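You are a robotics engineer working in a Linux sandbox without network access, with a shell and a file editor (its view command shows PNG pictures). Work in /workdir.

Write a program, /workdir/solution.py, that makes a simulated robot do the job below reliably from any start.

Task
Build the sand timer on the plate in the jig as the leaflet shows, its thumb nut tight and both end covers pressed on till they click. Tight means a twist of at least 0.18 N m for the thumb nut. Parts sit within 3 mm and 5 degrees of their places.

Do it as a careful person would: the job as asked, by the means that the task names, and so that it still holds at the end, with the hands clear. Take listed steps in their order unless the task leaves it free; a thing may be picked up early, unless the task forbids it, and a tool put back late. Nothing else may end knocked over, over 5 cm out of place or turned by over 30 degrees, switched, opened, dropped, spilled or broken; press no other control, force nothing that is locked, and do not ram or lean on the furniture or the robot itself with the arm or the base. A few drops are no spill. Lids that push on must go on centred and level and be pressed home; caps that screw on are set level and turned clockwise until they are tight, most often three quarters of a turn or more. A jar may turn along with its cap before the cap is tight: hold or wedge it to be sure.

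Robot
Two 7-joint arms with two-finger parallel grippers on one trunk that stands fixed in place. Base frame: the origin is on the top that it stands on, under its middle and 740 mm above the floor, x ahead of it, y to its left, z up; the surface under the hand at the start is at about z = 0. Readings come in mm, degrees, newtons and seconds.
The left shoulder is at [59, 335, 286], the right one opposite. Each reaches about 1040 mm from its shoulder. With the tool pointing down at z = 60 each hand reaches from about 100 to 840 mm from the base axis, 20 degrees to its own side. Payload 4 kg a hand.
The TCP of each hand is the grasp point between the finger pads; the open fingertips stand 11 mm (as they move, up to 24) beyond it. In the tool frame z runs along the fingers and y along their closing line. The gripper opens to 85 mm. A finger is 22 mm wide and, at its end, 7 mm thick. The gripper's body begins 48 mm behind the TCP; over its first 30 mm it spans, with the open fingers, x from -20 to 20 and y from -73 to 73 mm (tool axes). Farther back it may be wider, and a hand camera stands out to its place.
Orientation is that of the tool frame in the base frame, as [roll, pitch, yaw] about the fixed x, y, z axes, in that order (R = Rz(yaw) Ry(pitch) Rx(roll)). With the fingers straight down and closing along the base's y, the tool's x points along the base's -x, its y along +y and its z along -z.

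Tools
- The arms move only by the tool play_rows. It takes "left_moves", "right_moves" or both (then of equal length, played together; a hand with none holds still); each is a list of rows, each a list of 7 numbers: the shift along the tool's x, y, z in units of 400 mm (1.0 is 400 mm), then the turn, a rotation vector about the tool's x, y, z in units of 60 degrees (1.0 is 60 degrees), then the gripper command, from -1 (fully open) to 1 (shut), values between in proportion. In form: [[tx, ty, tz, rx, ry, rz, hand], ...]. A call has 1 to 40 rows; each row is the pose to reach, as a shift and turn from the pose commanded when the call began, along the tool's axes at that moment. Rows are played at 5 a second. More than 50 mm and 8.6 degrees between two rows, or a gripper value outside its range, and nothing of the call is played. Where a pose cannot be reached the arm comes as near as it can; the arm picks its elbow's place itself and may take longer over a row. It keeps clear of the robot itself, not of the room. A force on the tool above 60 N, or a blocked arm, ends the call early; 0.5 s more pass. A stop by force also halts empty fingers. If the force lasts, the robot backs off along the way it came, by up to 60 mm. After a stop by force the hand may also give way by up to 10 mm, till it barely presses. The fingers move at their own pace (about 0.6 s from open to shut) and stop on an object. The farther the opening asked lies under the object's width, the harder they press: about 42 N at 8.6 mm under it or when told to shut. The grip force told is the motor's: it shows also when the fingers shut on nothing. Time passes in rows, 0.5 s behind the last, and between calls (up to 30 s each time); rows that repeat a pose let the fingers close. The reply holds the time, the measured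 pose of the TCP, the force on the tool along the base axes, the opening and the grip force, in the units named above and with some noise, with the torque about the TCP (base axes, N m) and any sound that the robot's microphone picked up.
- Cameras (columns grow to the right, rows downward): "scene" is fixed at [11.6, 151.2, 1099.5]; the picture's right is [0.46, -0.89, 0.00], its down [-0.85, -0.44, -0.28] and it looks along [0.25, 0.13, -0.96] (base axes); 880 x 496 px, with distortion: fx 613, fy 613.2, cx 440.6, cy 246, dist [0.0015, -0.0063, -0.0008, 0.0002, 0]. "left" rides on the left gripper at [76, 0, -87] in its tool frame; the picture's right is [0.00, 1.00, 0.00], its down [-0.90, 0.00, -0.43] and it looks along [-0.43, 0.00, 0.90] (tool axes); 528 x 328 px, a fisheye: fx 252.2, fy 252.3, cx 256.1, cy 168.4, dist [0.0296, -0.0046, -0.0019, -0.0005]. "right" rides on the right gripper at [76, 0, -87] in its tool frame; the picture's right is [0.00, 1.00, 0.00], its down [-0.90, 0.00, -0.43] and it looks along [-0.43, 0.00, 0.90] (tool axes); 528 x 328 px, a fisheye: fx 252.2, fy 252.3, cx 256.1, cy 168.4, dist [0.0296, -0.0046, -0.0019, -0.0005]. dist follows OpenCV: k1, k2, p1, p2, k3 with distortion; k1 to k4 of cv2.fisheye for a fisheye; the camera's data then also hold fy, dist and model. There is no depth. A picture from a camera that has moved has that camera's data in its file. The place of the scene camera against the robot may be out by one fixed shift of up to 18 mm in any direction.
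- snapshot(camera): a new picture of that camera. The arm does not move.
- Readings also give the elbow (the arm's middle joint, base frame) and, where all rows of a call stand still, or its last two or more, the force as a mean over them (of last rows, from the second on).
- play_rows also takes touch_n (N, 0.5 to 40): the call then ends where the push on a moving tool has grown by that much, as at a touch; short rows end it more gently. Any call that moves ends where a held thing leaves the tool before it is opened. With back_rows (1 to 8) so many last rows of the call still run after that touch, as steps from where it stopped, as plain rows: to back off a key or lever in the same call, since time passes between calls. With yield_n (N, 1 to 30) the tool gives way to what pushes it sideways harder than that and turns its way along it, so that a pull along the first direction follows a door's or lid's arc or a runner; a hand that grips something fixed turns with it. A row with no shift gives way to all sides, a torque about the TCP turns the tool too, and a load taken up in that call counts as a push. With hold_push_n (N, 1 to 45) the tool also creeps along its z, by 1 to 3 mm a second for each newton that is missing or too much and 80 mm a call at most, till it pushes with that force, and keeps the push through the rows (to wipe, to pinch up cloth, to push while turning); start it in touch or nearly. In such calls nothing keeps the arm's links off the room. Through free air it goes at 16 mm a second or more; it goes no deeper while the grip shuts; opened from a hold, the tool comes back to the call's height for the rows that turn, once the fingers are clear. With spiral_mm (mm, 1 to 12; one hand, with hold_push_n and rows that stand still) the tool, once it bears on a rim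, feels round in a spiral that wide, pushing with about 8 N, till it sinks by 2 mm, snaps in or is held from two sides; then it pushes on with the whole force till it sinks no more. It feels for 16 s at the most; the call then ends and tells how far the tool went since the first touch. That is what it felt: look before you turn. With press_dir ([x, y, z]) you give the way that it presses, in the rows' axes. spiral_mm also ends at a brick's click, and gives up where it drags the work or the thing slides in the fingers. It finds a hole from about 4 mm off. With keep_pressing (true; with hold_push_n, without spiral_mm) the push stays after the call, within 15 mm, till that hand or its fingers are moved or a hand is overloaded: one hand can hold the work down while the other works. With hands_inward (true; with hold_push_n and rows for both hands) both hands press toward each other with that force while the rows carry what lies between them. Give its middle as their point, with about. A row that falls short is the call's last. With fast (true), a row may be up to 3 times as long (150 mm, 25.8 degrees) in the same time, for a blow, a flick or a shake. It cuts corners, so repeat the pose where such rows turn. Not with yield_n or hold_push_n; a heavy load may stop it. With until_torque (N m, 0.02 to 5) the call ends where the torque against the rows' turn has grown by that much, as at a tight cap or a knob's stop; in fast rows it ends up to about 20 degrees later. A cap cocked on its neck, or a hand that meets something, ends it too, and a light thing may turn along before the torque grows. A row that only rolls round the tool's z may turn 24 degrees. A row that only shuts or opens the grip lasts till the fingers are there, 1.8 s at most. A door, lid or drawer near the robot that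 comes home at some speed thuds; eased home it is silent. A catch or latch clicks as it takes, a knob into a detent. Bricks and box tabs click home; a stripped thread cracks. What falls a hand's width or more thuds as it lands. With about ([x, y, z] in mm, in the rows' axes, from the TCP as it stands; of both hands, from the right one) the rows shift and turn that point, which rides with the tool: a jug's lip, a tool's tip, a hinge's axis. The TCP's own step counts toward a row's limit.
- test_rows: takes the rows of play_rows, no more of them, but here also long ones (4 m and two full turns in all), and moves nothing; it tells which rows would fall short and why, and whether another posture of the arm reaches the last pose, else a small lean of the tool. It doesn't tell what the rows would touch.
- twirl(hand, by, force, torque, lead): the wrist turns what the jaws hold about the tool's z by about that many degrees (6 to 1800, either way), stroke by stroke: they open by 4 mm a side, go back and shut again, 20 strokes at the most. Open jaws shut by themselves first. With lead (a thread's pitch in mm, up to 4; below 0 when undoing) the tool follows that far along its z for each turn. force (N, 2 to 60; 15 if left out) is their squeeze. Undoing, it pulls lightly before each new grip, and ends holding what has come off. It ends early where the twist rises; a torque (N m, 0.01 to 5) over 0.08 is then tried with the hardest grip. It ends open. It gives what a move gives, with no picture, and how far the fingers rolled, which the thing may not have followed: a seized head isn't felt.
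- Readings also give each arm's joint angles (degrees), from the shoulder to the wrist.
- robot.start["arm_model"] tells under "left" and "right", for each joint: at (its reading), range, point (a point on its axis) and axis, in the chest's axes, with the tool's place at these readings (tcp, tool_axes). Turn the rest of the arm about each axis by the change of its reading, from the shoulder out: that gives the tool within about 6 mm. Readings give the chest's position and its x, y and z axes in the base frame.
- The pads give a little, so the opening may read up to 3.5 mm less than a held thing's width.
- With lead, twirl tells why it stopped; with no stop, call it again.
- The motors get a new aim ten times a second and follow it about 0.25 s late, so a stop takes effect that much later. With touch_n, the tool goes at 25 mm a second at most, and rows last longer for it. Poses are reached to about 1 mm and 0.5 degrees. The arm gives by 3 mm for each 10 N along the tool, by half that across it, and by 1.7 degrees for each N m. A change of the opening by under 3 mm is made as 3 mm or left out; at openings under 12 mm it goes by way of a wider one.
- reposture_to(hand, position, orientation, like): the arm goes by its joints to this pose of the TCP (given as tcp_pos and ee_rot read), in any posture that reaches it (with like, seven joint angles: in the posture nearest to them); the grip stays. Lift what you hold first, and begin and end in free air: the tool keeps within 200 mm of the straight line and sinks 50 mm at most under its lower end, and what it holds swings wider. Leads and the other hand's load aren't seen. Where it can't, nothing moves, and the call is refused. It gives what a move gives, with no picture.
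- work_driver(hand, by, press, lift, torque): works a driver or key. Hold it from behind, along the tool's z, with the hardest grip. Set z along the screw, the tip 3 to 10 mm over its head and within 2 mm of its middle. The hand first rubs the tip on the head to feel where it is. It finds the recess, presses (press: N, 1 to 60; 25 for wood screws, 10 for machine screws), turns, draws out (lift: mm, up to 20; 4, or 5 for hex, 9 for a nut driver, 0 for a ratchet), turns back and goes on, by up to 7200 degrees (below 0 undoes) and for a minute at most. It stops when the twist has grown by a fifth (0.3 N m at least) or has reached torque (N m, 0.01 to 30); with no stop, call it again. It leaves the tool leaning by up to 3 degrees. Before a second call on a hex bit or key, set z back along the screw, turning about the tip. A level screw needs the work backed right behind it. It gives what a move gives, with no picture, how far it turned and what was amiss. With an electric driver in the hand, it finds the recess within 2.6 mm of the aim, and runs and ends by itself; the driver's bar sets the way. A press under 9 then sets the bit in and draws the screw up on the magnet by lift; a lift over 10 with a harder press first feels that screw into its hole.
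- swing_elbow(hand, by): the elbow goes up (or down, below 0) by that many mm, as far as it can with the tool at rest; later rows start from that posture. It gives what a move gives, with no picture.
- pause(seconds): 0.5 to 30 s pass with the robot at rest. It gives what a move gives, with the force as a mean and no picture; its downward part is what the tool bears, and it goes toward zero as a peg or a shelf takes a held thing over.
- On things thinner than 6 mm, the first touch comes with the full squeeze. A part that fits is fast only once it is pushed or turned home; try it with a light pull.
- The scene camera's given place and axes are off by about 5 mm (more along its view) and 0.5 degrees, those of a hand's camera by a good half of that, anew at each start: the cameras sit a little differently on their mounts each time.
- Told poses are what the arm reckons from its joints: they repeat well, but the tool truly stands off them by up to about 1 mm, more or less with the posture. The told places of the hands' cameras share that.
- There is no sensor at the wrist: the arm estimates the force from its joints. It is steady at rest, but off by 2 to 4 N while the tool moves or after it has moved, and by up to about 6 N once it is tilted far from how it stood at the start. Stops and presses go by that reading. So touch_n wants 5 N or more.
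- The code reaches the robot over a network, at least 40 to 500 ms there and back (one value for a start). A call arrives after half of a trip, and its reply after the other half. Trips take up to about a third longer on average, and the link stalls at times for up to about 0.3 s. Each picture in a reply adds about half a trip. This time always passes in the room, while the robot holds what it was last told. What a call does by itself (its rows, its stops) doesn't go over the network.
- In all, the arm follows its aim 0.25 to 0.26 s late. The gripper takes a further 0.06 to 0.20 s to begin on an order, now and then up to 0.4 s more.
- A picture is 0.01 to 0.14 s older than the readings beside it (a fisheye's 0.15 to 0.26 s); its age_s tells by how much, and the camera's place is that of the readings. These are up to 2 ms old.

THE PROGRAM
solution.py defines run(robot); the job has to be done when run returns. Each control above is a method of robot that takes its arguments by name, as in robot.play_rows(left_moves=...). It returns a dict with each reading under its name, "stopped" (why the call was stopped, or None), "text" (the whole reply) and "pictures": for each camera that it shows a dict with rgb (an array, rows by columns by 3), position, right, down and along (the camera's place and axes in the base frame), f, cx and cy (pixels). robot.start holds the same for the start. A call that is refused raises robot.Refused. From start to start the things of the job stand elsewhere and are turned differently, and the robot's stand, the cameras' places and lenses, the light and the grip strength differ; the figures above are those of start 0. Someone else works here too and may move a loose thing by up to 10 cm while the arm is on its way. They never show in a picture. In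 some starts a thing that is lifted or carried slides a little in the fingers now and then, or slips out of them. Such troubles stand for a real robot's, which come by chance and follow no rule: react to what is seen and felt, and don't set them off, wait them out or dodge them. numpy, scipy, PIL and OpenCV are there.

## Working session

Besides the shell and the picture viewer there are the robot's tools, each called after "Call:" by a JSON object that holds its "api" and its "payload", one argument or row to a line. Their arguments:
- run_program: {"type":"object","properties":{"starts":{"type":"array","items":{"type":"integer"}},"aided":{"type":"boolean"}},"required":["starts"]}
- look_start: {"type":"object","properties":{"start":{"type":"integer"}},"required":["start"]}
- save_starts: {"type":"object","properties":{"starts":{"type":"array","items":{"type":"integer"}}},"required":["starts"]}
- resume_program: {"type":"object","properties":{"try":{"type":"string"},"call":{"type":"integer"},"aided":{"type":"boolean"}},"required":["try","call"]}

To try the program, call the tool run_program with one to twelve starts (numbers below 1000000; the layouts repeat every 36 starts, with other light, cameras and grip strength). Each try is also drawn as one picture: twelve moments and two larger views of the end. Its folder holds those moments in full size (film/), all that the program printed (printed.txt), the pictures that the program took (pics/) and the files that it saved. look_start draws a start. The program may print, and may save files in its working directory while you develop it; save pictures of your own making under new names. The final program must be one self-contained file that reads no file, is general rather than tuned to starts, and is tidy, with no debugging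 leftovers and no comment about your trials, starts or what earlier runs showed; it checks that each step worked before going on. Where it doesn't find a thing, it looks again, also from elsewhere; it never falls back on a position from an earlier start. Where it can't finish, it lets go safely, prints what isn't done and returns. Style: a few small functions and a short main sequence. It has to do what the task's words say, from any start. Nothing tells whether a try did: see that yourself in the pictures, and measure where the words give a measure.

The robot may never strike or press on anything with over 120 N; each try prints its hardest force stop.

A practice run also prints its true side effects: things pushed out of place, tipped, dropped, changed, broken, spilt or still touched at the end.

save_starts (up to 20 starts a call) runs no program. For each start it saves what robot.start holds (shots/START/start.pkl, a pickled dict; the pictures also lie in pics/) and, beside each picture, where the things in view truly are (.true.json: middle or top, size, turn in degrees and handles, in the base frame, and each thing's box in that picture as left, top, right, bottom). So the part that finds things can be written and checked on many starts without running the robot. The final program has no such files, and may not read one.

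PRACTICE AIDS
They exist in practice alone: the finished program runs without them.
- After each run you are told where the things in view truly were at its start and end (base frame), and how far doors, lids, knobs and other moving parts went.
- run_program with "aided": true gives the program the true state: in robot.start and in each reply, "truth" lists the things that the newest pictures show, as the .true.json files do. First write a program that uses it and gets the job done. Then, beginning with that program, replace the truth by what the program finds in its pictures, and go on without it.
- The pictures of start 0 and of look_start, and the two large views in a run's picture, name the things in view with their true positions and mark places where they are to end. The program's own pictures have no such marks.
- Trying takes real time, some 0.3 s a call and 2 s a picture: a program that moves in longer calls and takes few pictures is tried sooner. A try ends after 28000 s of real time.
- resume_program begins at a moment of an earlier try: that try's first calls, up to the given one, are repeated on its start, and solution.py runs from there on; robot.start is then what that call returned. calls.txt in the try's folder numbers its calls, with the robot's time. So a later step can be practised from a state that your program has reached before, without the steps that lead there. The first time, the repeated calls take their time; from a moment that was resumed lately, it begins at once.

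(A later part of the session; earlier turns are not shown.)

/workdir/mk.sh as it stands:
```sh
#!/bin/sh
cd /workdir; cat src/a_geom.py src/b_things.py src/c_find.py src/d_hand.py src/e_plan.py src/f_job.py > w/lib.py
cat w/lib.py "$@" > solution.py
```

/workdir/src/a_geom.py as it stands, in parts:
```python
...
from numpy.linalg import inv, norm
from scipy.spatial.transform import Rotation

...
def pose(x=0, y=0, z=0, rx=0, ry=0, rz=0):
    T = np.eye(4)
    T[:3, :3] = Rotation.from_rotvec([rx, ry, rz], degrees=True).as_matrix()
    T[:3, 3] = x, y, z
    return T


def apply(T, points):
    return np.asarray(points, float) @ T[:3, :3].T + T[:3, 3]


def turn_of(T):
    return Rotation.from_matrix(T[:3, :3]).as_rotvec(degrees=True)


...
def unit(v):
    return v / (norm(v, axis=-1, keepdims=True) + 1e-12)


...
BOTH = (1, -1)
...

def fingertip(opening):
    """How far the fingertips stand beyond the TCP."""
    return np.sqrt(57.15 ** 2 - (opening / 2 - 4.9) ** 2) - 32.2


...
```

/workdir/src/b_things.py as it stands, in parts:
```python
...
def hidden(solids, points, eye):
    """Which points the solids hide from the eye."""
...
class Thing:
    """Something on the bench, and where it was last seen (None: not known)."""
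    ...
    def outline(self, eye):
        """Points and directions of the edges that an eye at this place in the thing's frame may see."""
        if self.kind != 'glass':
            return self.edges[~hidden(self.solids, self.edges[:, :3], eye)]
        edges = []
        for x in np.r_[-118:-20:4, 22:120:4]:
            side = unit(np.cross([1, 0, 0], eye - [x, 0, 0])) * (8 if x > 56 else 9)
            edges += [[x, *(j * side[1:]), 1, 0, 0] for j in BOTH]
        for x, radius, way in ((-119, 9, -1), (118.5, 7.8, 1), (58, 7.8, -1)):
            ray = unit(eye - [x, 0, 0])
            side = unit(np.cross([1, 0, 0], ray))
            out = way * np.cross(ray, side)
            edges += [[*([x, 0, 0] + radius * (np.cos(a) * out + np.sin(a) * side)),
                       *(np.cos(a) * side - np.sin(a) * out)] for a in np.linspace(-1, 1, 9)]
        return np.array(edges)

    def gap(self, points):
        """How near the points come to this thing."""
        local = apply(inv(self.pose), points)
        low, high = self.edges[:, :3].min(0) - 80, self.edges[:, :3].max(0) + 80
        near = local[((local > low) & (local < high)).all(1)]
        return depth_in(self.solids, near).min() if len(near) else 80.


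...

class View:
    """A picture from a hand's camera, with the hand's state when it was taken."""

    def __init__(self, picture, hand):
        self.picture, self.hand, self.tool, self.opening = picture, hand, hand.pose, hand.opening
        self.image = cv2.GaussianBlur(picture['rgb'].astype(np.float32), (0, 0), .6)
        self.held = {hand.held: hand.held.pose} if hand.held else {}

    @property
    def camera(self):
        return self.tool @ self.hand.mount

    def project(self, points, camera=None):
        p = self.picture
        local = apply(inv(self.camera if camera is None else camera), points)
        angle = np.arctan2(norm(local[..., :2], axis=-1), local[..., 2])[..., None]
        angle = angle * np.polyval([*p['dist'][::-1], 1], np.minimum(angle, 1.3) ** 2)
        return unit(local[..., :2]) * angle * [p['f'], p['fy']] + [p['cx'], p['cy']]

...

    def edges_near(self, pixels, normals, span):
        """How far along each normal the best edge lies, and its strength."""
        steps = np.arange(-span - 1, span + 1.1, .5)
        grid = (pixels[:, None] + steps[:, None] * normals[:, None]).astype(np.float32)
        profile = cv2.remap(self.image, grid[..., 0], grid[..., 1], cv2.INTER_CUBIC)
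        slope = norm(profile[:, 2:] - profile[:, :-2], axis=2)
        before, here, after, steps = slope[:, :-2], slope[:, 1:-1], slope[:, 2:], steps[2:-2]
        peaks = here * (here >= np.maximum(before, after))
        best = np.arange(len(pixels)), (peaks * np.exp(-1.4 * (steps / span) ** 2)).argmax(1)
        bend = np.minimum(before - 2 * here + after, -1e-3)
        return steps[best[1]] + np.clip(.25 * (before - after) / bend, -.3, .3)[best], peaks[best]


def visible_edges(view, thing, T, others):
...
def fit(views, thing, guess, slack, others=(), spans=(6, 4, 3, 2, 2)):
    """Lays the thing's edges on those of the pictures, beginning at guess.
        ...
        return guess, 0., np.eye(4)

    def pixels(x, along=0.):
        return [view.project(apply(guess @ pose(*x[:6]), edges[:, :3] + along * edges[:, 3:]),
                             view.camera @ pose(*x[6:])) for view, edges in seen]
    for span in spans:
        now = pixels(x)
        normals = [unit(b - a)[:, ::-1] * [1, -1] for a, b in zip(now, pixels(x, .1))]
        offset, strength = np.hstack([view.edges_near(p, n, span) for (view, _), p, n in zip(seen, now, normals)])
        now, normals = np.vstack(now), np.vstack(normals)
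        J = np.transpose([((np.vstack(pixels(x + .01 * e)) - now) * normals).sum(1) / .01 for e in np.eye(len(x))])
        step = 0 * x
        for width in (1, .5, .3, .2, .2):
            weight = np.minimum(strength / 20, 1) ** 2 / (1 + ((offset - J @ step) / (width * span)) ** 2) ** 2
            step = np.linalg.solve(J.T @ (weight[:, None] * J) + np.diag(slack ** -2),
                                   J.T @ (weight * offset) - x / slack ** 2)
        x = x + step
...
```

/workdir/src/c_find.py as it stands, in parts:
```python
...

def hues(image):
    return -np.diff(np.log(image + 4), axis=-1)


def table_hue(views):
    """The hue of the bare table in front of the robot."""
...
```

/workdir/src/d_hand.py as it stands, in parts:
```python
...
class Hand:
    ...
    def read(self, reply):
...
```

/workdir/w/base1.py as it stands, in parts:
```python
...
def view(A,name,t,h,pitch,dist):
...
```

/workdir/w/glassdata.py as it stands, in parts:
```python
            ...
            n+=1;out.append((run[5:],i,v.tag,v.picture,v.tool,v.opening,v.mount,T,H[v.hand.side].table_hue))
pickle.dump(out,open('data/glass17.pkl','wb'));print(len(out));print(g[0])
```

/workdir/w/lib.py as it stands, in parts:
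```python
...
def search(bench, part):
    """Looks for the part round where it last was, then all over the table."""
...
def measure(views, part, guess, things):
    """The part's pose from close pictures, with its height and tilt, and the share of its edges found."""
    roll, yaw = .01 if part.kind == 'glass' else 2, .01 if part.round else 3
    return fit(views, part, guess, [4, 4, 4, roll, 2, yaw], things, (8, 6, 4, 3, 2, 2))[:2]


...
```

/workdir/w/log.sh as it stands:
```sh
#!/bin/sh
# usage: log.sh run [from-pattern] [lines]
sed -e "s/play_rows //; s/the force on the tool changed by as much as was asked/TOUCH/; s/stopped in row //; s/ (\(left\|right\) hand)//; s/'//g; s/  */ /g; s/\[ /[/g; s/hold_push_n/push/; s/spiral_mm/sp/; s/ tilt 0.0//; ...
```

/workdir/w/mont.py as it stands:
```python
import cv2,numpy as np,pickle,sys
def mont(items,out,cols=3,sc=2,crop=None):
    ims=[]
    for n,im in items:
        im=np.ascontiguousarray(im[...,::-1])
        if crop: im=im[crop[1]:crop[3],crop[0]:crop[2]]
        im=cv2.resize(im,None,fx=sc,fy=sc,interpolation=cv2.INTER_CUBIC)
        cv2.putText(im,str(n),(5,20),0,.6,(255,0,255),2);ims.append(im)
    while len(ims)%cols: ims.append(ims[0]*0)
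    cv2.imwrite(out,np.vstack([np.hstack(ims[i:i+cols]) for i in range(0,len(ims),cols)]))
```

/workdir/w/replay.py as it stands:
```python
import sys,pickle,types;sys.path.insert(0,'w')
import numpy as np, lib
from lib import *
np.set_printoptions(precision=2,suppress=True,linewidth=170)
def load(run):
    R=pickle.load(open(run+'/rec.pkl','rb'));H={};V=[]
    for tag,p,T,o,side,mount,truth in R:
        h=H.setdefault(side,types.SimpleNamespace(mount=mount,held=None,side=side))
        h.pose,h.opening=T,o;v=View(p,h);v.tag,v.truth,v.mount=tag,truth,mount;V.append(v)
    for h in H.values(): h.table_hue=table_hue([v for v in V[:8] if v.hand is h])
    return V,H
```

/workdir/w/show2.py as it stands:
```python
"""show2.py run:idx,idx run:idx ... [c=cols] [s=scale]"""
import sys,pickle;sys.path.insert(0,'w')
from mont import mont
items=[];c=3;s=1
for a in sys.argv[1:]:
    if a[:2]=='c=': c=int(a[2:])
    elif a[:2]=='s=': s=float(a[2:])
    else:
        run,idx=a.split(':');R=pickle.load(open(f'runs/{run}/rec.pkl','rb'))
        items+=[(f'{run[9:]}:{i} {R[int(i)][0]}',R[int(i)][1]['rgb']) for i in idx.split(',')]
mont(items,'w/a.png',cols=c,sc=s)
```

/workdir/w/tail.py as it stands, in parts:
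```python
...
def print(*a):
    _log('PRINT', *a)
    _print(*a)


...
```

View /workdir/w/a.png

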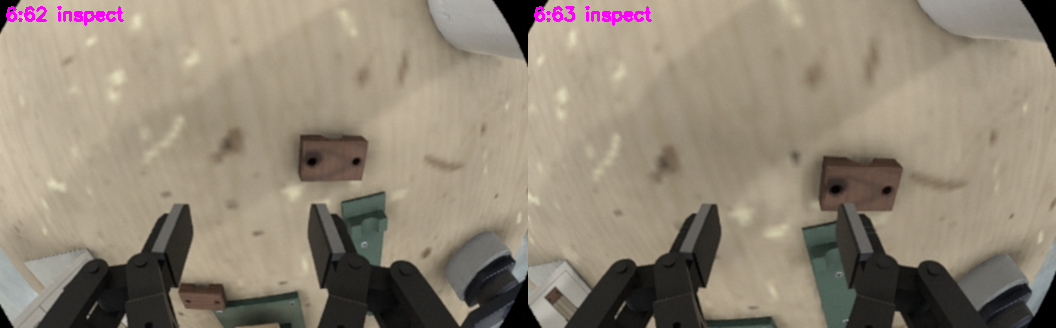

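```bash
cd /workdir && python3 - <<'EOF'
def sub(p,a,b):
    s=open(p).read();assert s.count(a)==1,(p,a,s.count(a));open(p,'w').write(s.replace(a,b))
sub('src/a_geom.py','''def fingertip(opening):''','''def lathe(corners, redder):
    """Points (x, radius) along a turned shape, with their normals and whether it is redder than what lies round it."""
    line = np.vstack([np.linspace(a, b, int(norm(np.subtract(a, b)) * 8), False) for a, b in zip(corners, corners[1:])])
    line = gaussian_filter1d(line, 6, axis=0, mode='nearest')
    normals = unit(np.gradient(line, axis=0))[:, ::-1] * [-1, 1]
    run = np.cumsum(1 / 32 + 10 * norm(np.gradient(normals, axis=0), axis=1))
    return np.c_[line, normals, np.full(len(line), redder)][np.searchsorted(run, np.arange(.5, run[-1]))]


TUBE_AND_SAND = np.r_[
    lathe([(-128, 0), (-127.5, 4.5), (-124, 8.8), (-24, 8.8), (-14, 7), (0, 2), (14, 7), (24, 8.8), (46, 8.8)], -1),
    lathe([(50.5, 0), (51, 3), (56, 7.8), (122, 7.8), (126.3, 4), (126.5, 0)], 1)]


def glass_outline(eye):
    """The glass's silhouette for this eye; the directions keep the redder side on one hand."""
    x, radius, axial, radial, redder = TUBE_AND_SAND.T
    toward = unit(eye * [0, 1, 1])
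    cos = (radius - axial * (eye[0] - x) / radial) / norm(eye[1:])
    edges = []
    for side in BOTH:
        out = np.outer(cos, toward) + np.outer(side * np.sqrt(abs(1 - cos ** 2)), np.cross([1, 0, 0], toward))
        points, normals = np.c_[x, radius[:, None] * out[:, 1:]], np.c_[axial, radial[:, None] * out[:, 1:]]
        edges.append(np.c_[points, redder[:, None] * unit(np.cross(normals, eye - points))][abs(cos) < 1])
    return np.vstack(edges)


def fingertip(opening):''')
sub('src/a_geom.py',"from scipy.spatial.transform","from scipy.ndimage import gaussian_filter1d\nfrom scipy.spatial.transform")
s=open('src/b_things.py').read()
a=s.index("        if self.kind != 'glass':\n            return self.edges[~hidden");b=s.index("    def gap(self")
s=s[:a]+'''        return glass_outline(eye) if self.kind == 'glass' else self.edges[~hidden(self.solids, self.edges[:, :3], eye)]

'''+s[b:]
open('src/b_things.py','w').write(s)
sub('src/b_things.py','''    def edges_near(self, pixels, normals, span):
        """How far along each normal the best edge lies, and its strength."""''','''    def edges_near(self, pixels, normals, span, by_redness):
        """How far along each normal the best edge lies, and its strength. Redness is blind to glints."""''')
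sub('src/b_things.py','''        slope = norm(profile[:, 2:] - profile[:, :-2], axis=2)
''','''        if by_redness:
            redness = 400 * hues(profile)[..., 0]
            slope = np.maximum(0, redness[:, 2:] - redness[:, :-2])
        else:
            slope = norm(profile[:, 2:] - profile[:, :-2], axis=2)
''')
sub('src/b_things.py',"np.hstack([view.edges_near(p, n, span) for (view, _), p, n in zip(seen, now, normals)])","np.hstack([view.edges_near(p, n, span, thing.kind == 'glass')\n                                      for (view, _), p, n in zip(seen, now, normals)])")
sub('src/c_find.py','''def hues(image):
    return -np.diff(np.log(image + 4), axis=-1)


''','')
sub('src/b_things.py','''class View:''','''def hues(image):
    return -np.diff(np.log(np.maximum(image, 0) + 4), axis=-1)


class View:''')
EOF
./mk.sh w/tail.py
cat > w/gres.py <<'EOF'
from replay import *
D=pickle.load(open('data/glass17.pkl','rb'));G=Thing('glass');acc=[]
for run,i,tag,p,tl,o,m,T,th in D:
    if tag=='insert' or (T[2,3]>9.5 and tag=='inspect'): continue
    v=View(p,types.SimpleNamespace(mount=m,held=None,pose=tl,opening=o))
    U,share,_=fit([v],G,T,[.3,2,.1,.01,.1,1],(),(4,3,2))
    e=visible_edges(v,G,U,())
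    a=v.project(apply(U,e[:,:3]));b=v.project(apply(U,e[:,:3]+.1*e[:,3:]));n=unit(b-a)[:,::-1]*[1,-1]
    off,st=v.edges_near(a,n,3,True)
    scale=norm(apply(U,e[:,:3])-v.camera[:3,3],axis=1)/p['f']
    red=np.where(e[:,0]>48,1,-1)
    acc+=list(np.c_[e[:,0],-off*scale*red,st,apply(inv(U),v.camera[:3,3])[0]+0*off])
    print(run,i,tag,round(share,2),end='; ')
acc=np.array(acc);print()
bins=[-130,-127,-125.5,-124,-122,-110,-60,-30,-22,-16,-10,-4,4,10,16,22,30,48,51,53,55,58,90,120,123,125,126,130]
for lo,hi in zip(bins,bins[1:]):
    k=(acc[:,0]>=lo)&(acc[:,0]<hi)&(acc[:,2]>4)
    print(lo,hi,[(int(kk.sum()),round(float(np.median(acc[kk,1])),2),int(np.median(acc[kk,2]))) for kk in (k&(acc[:,3]>0),k&(acc[:,3]<0)) if kk.any()])
print(len(TUBE_AND_SAND),len(e))
EOF
OMP_NUM_THREADS=1 python3 w/gres.py
```

```text
017_start0 42 inspect 0.0; 017_start0 43 inspect 0.03; 017_start1 48 sits 0.19; 017_start1 49 sits 0.24; 017_start2 42 inspect 0.14; 017_start2 43 inspect 0.21; 017_start2 47 inspect 0.19; 017_start2 48 inspect 0.09; 017_start2 51 sits 0.2; 017_start2 52 sits 0.16; 017_start3 42 inspect 0.07; 017_start3 43 inspect 0.08; 017_start3 47 inspect 0.06; 017_start3 48 inspect 0.09; 017_start3 52 inspect 0.09; 017_start3 53 inspect 0.06; 017_start6 47 inspect 0.08; 017_start6 48 inspect 0.22; 017_start6 49 inspect 0.0; 017_start6 50 inspect 0.0; 017_start6 54 inspect 0.0; 017_start6 55 inspect 0.22; 017_start7 24 sits 0.08; 017_start7 25 sits 0.11; 017_start7 42 inspect 0.07; 017_start7 43 inspect 0.22; 017_start7 47 inspect 0.09; 017_start7 48 inspect 0.18; 017_start8 46 sits 0.05; 017_start8 47 sits 0.18; 017_start9 49 sits 0.17; 017_start9 50 sits 0.24; 017_start10 50 inspect 0.09; 017_start10 51 inspect 0.17; 017_start10 52 inspect 0.0; 017_start10 53 inspect 0.09; 
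-130 -127 []
-127 -125.5 []
-125.5 -124 []
-124 -122 []
-122 -110 [(1, -2.65, 5), (1, 0.6, 12)]
-110 -60 [(6, -0.5, 25), (24, -0.07, 24)]
-60 -30 [(10, -0.19, 26), (8, -0.22, 5)]
-30 -22 [(2, 0.26, 4), (1, -2.48, 7)]
-22 -16 [(1, 0.05, 4), (1, -1.1, 4)]
-16 -10 [(2, -1.36, 5)]
-10 -4 [(4, 1.91, 4), (1, 2.2, 4)]
-4 4 [(68, 1.85, 8), (11, 0.43, 9)]
4 10 [(3, -2.28, 12), (1, -0.65, 5)]
10 16 [(6, -1.83, 18)]
16 22 [(9, -0.17, 24)]
22 30 [(21, 0.39, 10), (1, -0.78, 4)]
30 48 [(8, 0.54, 4)]
48 51 []
51 53 [(31, -0.39, 6)]
53 55 [(19, -1.56, 6), (1, -0.64, 7)]
55 58 [(166, -0.06, 14), (20, 0.05, 7)]
58 90 [(173, 0.04, 18), (18, 0.59, 22)]
90 120 [(174, 0.01, 14), (4, 1.59, 32)]
120 123 [(127, -0.18, 10), (1, 3.62, 4)]
123 125 [(13, -0.81, 9)]
125 126 [(95, -0.43, 7)]
126 130 [(118, -0.89, 7)]
125 166
```

```bash
cd /workdir && sed -i 's/unit(np.cross(normals, eye - points))/unit(np.cross(eye - points, normals))/' src/a_geom.py && ./mk.sh w/tail.py && OMP_NUM_THREADS=1 python3 w/gres.py | sed 's/017_start//g'
```

```text
0 42 inspect 0.62; 0 43 inspect 0.52; 1 48 sits 0.81; 1 49 sits 0.77; 2 42 inspect 0.9; 2 43 inspect 0.82; 2 47 inspect 0.91; 2 48 inspect 0.9; 2 51 sits 0.82; 2 52 sits 0.8; 3 42 inspect 0.85; 3 43 inspect 0.82; 3 47 inspect 0.85; 3 48 inspect 0.82; 3 52 inspect 0.83; 3 53 inspect 0.79; 6 47 inspect 0.94; 6 48 inspect 0.84; 6 49 inspect 0.73; 6 50 inspect 0.72; 6 54 inspect 0.89; 6 55 inspect 0.82; 7 24 sits 0.76; 7 25 sits 0.75; 7 42 inspect 0.83; 7 43 inspect 0.77; 7 47 inspect 0.84; 7 48 inspect 0.77; 8 46 sits 0.7; 8 47 sits 0.67; 9 49 sits 0.83; 9 50 sits 0.74; 10 50 inspect 0.93; 10 51 inspect 0.93; 10 52 inspect 0.75; 10 53 inspect 0.49; 
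-130 -127 [(38, -0.71, 6)]
-127 -125.5 [(16, -0.37, 6)]
-125.5 -124 [(3, 0.22, 7), (32, -0.43, 6)]
-124 -122 [(12, -0.04, 6), (48, -0.69, 6)]
-122 -110 [(7, 0.09, 11), (25, -0.26, 6)]
-110 -60 [(155, -0.15, 7), (141, -0.3, 7)]
-60 -30 [(240, -0.2, 8), (124, -0.4, 7)]
-30 -22 [(92, -0.18, 8), (48, -0.2, 7)]
-22 -16 [(69, 0.27, 7), (32, 0.14, 7)]
-16 -10 [(137, 0.03, 8), (45, 0.21, 8)]
-10 -4 [(111, 0.07, 8), (27, 0.36, 8)]
-4 4 [(493, 0.66, 9), (117, 0.89, 8)]
4 10 [(56, 0.23, 9), (13, 0.03, 9)]
10 16 [(164, 0.15, 8), (40, -0.15, 8)]
16 22 [(111, 0.54, 8), (26, -0.02, 7)]
22 30 [(223, -0.15, 8), (48, -0.38, 8)]
30 48 [(224, -0.11, 8), (48, -0.31, 8)]
48 51 [(8, 0.73, 40)]
51 53 [(306, -0.03, 44), (32, -0.45, 48)]
53 55 [(54, -0.12, 46), (10, -0.52, 42)]
55 58 [(432, -0.12, 42), (92, -0.44, 36)]
58 90 [(419, -0.06, 40), (71, -0.07, 39)]
90 120 [(416, -0.02, 41), (32, 0.23, 34)]
120 123 [(364, -0.04, 42), (28, 0.07, 41)]
123 125 [(52, 0.01, 45), (4, 0.31, 48)]
125 126 [(208, -0.2, 44), (4, -0.03, 45)]
126 130 [(266, -0.19, 43)]
125 166
```

```bash
cd /workdir && python3 - <<'EOF'
def sub(p,a,b):
    s=open(p).read();assert s.count(a)==1,(p,a,s.count(a));open(p,'w').write(s.replace(a,b))
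sub('src/a_geom.py',"[(-128, 0), (-127.5, 4.5), (-124, 8.8), (-24, 8.8), (-14, 7), (0, 2), (14, 7), (24, 8.8), (46, 8.8)]","[(-127.6, 0), (-127, 4.3), (-124, 8.5), (-21, 8.6), (-13, 6.8), (0, 2.5), (13, 6.8), (21, 8.6), (46, 8.6)]")
sub('src/a_geom.py',"(126.3, 4), (126.5, 0)","(126.1, 4), (126.3, 0)")
sub('src/b_things.py',"400 * hues","800 * hues")
EOF
./mk.sh w/tail.py
cat > w/gtest.py <<'EOF'
from replay import *
D=pickle.load(open('data/glass17.pkl','rb'));G=Thing('glass');rng=np.random.default_rng(0)
def mk(d): return View(d[3],types.SimpleNamespace(mount=d[6],held=None,pose=d[4],opening=d[5]))
for a,b in zip(D,D[1:]):
    if a[0]!=b[0] or b[1]!=a[1]+1 or a[2]!=b[2]: continue
    if norm((a[4]-b[4])[:3,3])>90 or a[4][2,3]<b[4][2,3]+5: continue
    T=b[7];out=[]
    for k in range(4):
        if b[2]=='insert':
            g=T@pose(*rng.normal(size=3)*[2,.3,1],0,rng.normal()*2,0)
            U,sh,_=fit([mk(b)],G,g,[3, 3, 2, .01, 4, 1],(),(10, 6, 4, 3, 2, 2))
        else:
            g=T@pose(*rng.normal(size=3)*[2,2,2],0,rng.normal()*1,rng.normal()*1.5)
            U,sh=measure([mk(a),mk(b)],G,g,())
        E=inv(T)@U;out.append([*E[:3,3],turn_of(E)[1],turn_of(E)[2],sh])
    g=T@pose(10,25,0,0,0,5);false=measure([mk(a),mk(b)],G,g,())[1]
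    print(a[0][9:],b[1],b[2][:4],'pink ahead' if T[:3,0]@b[4][:3,0]>0 else 'clear ahead',T[2,3],np.mean(out,0).round(1),np.std(out,0)[:5].max().round(1),round(false,2))
EOF
OMP_NUM_THREADS=1 python3 w/gtest.py
```

```text
0 43 insp clear ahead 9.0 [ 0.8  0.5  1.2 -0.3  0.1  0.9] 0.1 0.16
0 45 inse clear ahead 94.0 [0.7 0.3 0.6 1.  0.2 0.7] 0.2 0.38
0 47 inse clear ahead 92.0 [-0.3  0.7  1.1  1.3  0.1  0.6] 2.7 0.19
0 49 inse clear ahead 93.0 [0.6 0.4 0.4 1.1 0.1 0.7] 0.6 0.19
1 43 insp pink ahead 16.0 [-0.3 -0.2 -0.1 -2.9  0.1  0.8] 0.3 0.44
1 45 insp pink ahead 16.0 [-0.4 -0.8 -0.2 -3.1  0.2  0.9] 0.1 0.34
1 47 inse pink ahead 99.0 [-0.1 -0.7  0.3 -1.9 -0.4  0.9] 0.3 0.27
1 49 sits pink ahead 71.0 [ 0.4 -0.2 -1.3 -0.5  0.2  0.9] 0.1 0.38
2 43 insp pink ahead 9.0 [-0.3 -0.  -0.2  0.1  0.4  0.9] 0.1 0.2
2 48 insp pink ahead 9.0 [0.2 0.4 1.4 0.6 0.6 0.8] 0.1 0.33
2 50 inse pink ahead 95.0 [ 0.1 -0.9 -0.2 -0.1  0.2  0.8] 0.7 0.33
2 52 sits pink ahead 71.0 [ 1.1 -0.3  0.  -0.4  1.   0.7] 2.3 0.29
3 43 insp pink ahead 9.0 [-0.1 -0.3 -0.4 -0.5  0.2  0.9] 0.4 0.25
3 48 insp pink ahead 9.0 [ 0.2 -0.4 -0.2 -0.6  0.3  0.9] 0.1 0.28
3 53 insp pink ahead 9.0 [ 0.1 -0.2 -0.4 -0.4  0.3  0.9] 0.1 0.27
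3 55 inse pink ahead 93.0 [-0.1 -0.1 -0.7 -0.5 -0.2  0.8] 1.2 0.18
5 43 insp pink ahead 16.0 [-0.8 -0.2  0.2  3.  -0.6  1. ] 0.2 0.13
5 48 insp pink ahead 16.0 [-0.6  0.   0.1  3.1 -0.5  1. ] 0.1 0.15
5 50 insp pink ahead 16.0 [-0.6 -0.4  1.1  2.9 -0.7  0.8] 0.3 0.11
5 55 insp pink ahead 16.0 [-0.8 -0.   0.8  3.4 -0.5  0.9] 0.1 0.13
6 48 insp pink ahead 9.0 [-0.2  0.2  0.2 -0.2  0.2  0.9] 0.1 0.16
6 50 insp pink ahead 9.0 [-0.4 -0.2  1.2 -0.4  0.1  0.9] 0.1 0.15
6 55 insp pink ahead 9.0 [-0.3  0.2 -0.2 -0.2  0.2  0.9] 0.0 0.15
6 57 inse pink ahead 92.0 [-0.5 -0.3 -0.4 -4.5  0.4  0.8] 0.3 0.22
7 23 inse clear ahead 9.0 [ 0.4  0.7 -0.   0.1 -0.   0.8] 0.5 0.24
7 25 sits clear ahead 9.0 [ 0.9  0.7 -0.8 -0.1 -0.1  0.8] 0.2 0.22
7 43 insp pink ahead 9.0 [-0.6  0.2  0.  -0.6 -0.2  0.9] 0.2 0.21
7 48 insp pink ahead 9.0 [-0.5  0.5  0.2 -0.2 -0.3  0.9] 0.1 0.24
8 43 insp clear ahead 13.0 [ 0.3  0.1 -0.4 -1.9  0.2  0.8] 0.1 0.23
8 45 inse clear ahead 93.0 [1.4 0.1 0.5 2.2 0.4 0.8] 0.7 0.28
8 47 sits clear ahead 71.0 [ 0.7 -0.1  1.   0.4  0.1  0.8] 0.1 0.33
9 46 insp pink ahead 15.0 [-0.3 -0.4  1.6 -2.7 -0.4  0.9] 0.1 0.21
9 48 inse pink ahead 91.0 [-0.4 -0.4  0.6  0.9  0.4  0.8] 0.2 0.26
9 50 sits pink ahead 71.0 [-0.4 -0.2 -0.7 -0.3  0.2  0.9] 0.5 0.3
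10 43 insp pink ahead 18.0 [ 0.2 -0.2 -0.1  2.  -0.   0.9] 0.1 0.1
10 45 inse pink ahead 91.0 [-0.5 -0.2  0.6 -1.7 -0.2  0.8] 0.5 0.16
10 51 insp pink ahead 9.0 [-0.2 -0.5  0.3  0.1 -0.3  1. ] 0.1 0.16
10 53 insp clear ahead 9.0 [-0.9  0.1  1.9  0.  -0.2  0.7] 0.2 0.23
11 27 insp clear ahead 15.0 [-0.5 -0.1  1.4  2.3  0.4  0.7] 0.2 0.32
11 43 insp clear ahead 15.0 [ 0.6 -0.1  0.5  2.8  0.6  0.8] 0.1 0.29
11 45 inse clear ahead 92.0 [ 1.7 -0.1  0.9  0.6 -0.2  0.8] 0.5 0.28
```

```bash
cd /workdir && w/log.sh 017_start5 'fit tighten' 18 | tail -n +7; w/log.sh 017_start6 | grep -A8 'insert glass'; w/log.sh 017_start1 | grep -A6 'insert glass'; python3 w/show2.py 017_start5:42,43 017_start6:56,57 c=2 s=1.2
```

```text
[223 616s] fit inspect #43 glass [363.8 -102. 4.5] yaw -52.3 tilt 1.3 share 0.57 moved 8 ERR [0.8 3. -11.5] -1.3
[223 616s] PRINT glass: the glass is out of reach; trying again
[224 626s] SEARCH glass
[235 652s] locate glass [362.7 -105.3 9. ] yaw -51.1
[244 677s] fit inspect #48 glass [363.3 -103.3 5.6] yaw -51.3 tilt 2 share 0.60 moved 8 ERR [0.3 1.7 -10.4] -0.3
[250 686s] fit inspect #50 glass [361.3 -103.2 2.8] yaw -51.2 tilt 3.5 share 0.34 moved 6.5 ERR [-1.7 1.8 -13.2] -0.2
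[250 686s] SEARCH glass
[261 713s] locate glass [362.8 -105. 9. ] yaw -50.9
[270 739s] fit inspect #55 glass [364.1 -101.6 4.7] yaw -52.5 tilt 1.1 share 0.55 moved 7.2 ERR [1.1 3.4 -11.3] -1.5
[270 739s] PRINT glass: the glass is out of reach; trying again
[271 748s] SEARCH glass
[282 775s] locate glass [363.3 -105.3 9. ] yaw -50.6
[284 747s] insert glass goal tcp [319.5 72.9 90. ]
[290 758s] fit regard_load #57 glass [318.8 109.3 92.7] yaw -90.5 tilt 2 share 0.68 moved 4.5 ERR [-0.2 1.3 0.7] 0.5
[290 758s] fit insert #57 board [320.2 109.9 32. ] yaw -90 share 0.83 moved 1.6 ERR [0.2 -0.1 0. ] -0
[295 766s] l {touch_n: 6} z 95.5 F [0.3, 0.5, -0.6] w 18 w 4: TOUCH 
[302 775s] fit regard_load #59 glass [320. 110. 92.2] yaw -89.7 tilt 0.4 share 0.71 moved 1.2 ERR [-0. 1. 1.2] 0.3
[302 775s] fit insert #59 board [320.1 110.1 32. ] yaw -90.3 share 0.79 moved 1 ERR [0.1 0.1 0. ] -0.3
[307 783s] l {touch_n: 6} z 89.8 F [0.9, -0.1, -1.5] w 18 w 6: TOUCH 
[315 794s] fit sits #61 glass [320.6 109.2 70.3] yaw -90.6 tilt 0.4 share 0.62 moved 1.9 ERR [0.6 0.2 -0.7] -0.6
[315 794s] sits True
[241 557s] insert glass goal tcp [370.4 94.6 90.4]
[247 565s] fit regard_load #47 glass [371.7 59.5 93.3] yaw 90.7 tilt 5.3 share 0.76 moved 13 ERR [0.7 0.5 -5.7] -0.3
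[247 565s] fit insert #47 board [370.4 58.8 32. ] yaw 90.2 share 0.88 moved 0.5 ERR [0.4 -0.2 -0. ] 0.2
[252 571s] r {touch_n: 6} z 85.3 F [1.5, -1.4, 1.2] w 18 6: TOUCH 
[260 578s] fit sits #49 glass [370.1 58.5 69.8] yaw 90.2 tilt 0.2 share 0.73 moved 1.8 ERR [0.1 0.5 -1.2] 0.2
[260 578s] sits True
[267 589s] fit inspect #51 cover [401. -315.7 0.6] yaw 103.1 tilt 0.3 share 0.90 moved 0.6 ERR [0. 0.3 0.6] 0.1
```

View /workdir/w/a.png

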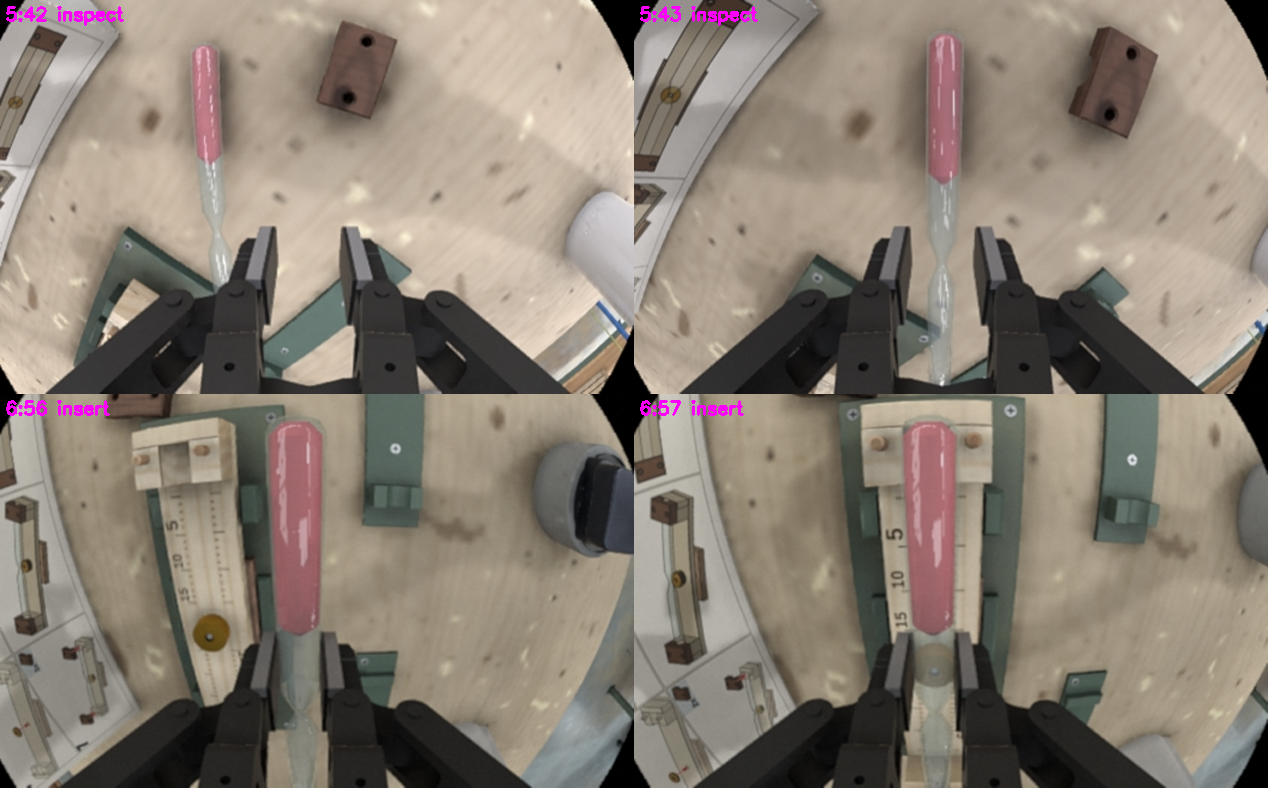

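```bash
cd /workdir && cat > w/ins.py <<'EOF'
"""Per insertion: height over the goal at each touch (t) / no touch (n) / spiral end (s)."""
import re,sys,glob,collections
S=collections.defaultdict(list);E=collections.defaultdict(list)
for run in sorted(glob.glob(f'runs/{sys.argv[1]}_start*'),key=lambda r:int(r.split('start')[1])):
    kind=None;n=run.split('start')[1]
    for l in open(run+'/log.txt'):
        m=re.search(r'insert (\w+) goal tcp \[ *\S+ +\S+ +([\d.]+)',l)
        if m: kind,z0=m[1],float(m[2]);S[kind].append(n+':');continue
        if 'fit sits' in l or 'PRINT' in l: kind=None
        m=re.search(r'play_rows . (\{.*\}) z (\S+)',l)
        if m and kind: S[kind][-1]+=('s' if 'spiral' in l else 't' if 'changed by' in l else 'n')+f'{float(m[2])-z0:.0f}'
        m=re.search(r'fit (\w+) #\d+ (\w+) .* share (\S+) moved',l)
        if m and m[1]!='calibrate': E[m[1],m[2]].append(float(m[3]))
for k,v in S.items(): print(k,' '.join(v))
if len(sys.argv)>2:
    for k,v in sorted(E.items()): print(k,len(v),sorted(v)[:4],sorted(v)[len(v)//2])
EOF
python3 w/ins.py 017 1; grep -h twirl runs/017*/log.txt | awk '{print $13,$14, $NF}' | tr '\n' ';' | cut -c1-900; grep -h "hold_push_n': [234][0-9]" runs/017*/log.txt | awk '{print $6,$8,$NF}' | tr '\n' ';'
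```

```text
disc 0:t0 1:t0 2:t30s0 3:t-0 4:t-0 5:t0 6:t-0 7:t-0 8:t0 9:t30s0 10:t0 11:n-0
board 0:t0 1:t0 2:t0 3:t-0 4:t3 5:t-0 6:n-2 6:t0 7:t0 8:t0 9:t-0 10:t0 11:t0
washer 0:t0 1:t1 2:t12s1 3:t1 4:t1 5:t2 6:t1 7:t1 8:n0 9:t1 10:t1 11:t1
nut 0:t0 1:t0 2:t0 3:t0 4:n-23 4:t0 5:t0 6:n0 7:n0 8:t0 9:n0 10:t0 11:t-0
glass 0:t8t8t8 0:t3 1:t-5 2:t-1 3:t-0 6:t6t-0 7:t1 8:t1 9:t2 10: 10: 10: 11:t-0
cover 0:t8s-0 0:t9s0 1:t9s-0 1:t8s0 2:t10s0 2:n-0 3:n-0 3:t8s-0 6:t8s-0 6:n4 7:n-0 7:n0 8:n-0 8:n0 11:t9s-0 11:t8s-0
('insert', 'board') 56 [0.23, 0.25, 0.39, 0.66] 0.8
('insert', 'plate') 24 [0.63, 0.64, 0.65, 0.65] 0.71
('inspect', 'board') 28 [0.76, 0.77, 0.77, 0.78] 0.81
('inspect', 'cover') 35 [0.48, 0.56, 0.56, 0.68] 0.85
('inspect', 'disc') 24 [0.8, 0.8, 0.83, 0.83] 0.89
('inspect', 'glass') 96 [0.28, 0.32, 0.34, 0.36] 0.47
('inspect', 'nut') 26 [0.9, 0.94, 0.95, 0.95] 0.97
('inspect', 'washer') 24 [0.75, 0.75, 0.76, 0.77] 0.79
('regard_load', 'board') 13 [0.82, 0.84, 0.84, 0.84] 0.89
('regard_load', 'cover') 16 [0.59, 0.63, 0.64, 0.65] 0.77
('regard_load', 'disc') 12 [0.46, 0.53, 0.56, 0.58] 0.69
('regard_load', 'glass') 20 [0.36, 0.58, 0.62, 0.64] 0.71
('regard_load', 'nut') 12 [0.86, 0.86, 0.89, 0.89] 0.94
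('regard_load', 'washer') 12 [0.5, 0.52, 0.54, 0.59] 0.61
('sits', 'board') 12 [0.82, 0.82, 0.83, 0.83] 0.86
('sits', 'cover') 15 [0.68, 0.69, 0.7, 0.72] 0.76
('sits', 'disc') 12 [0.77, 0.78, 0.81, 0.83] 0.87
('sits', 'glass') 9 [0.62, 0.66, 0.66, 0.71] 0.71
('sits', 'nut') 12 [0.77, 0.77, 0.84, 0.85] 0.88
('sits', 'washer') 12 [0.7, 0.76, 0.76, 0.76] 0.77
('tighten', 'nut') 23 [0.73, 0.78, 0.81, 0.82] 0.85
'lead': 1} 38.4;'lead': 1} 38.0;'lead': 1} for;'lead': 1} 39.1;'lead': 1} 39.1;'lead': 1} for;'lead': 1} 38.4;'lead': 1} 38.4;'lead': 1} for;'lead': 1} 38.7;'lead': 1} 38.7;'lead': 1} for;'lead': 1} 38.4;'lead': 1} 38.4;'lead': 1} for;'lead': 1} 39.1;'lead': 1} 39.1;'lead': 1} for;'lead': 1} 38.4;'lead': 1} 38.4;'lead': 1} for;'lead': 1} 38.8;'lead': 1} 38.8;'lead': 1} for;'lead': 1} 38.4;'lead': 1} 38.4;'lead': 1} for;'lead': 1} 38.7;'lead': 1} 38.4;'lead': 1} for;'lead': 1} 38.8;'lead': 1} 39.2;'lead': 1} for;'lead': 1} 38.5;'lead': 1} 38.0;'lead': 1} for;
24} 112.5 snap;24} 111.9 snap;24} 112.1 snap;24} 112.1 snap;24} 112.1 snap;24} 112.3 snap;24} 112.1 snap;24} 112.3 snap;24} 111.9 snap;24} 112.5 snap;24} 112.1 snap;24} 112.3 snap;24} 112.0 snap;24} 112.0 snap;
```

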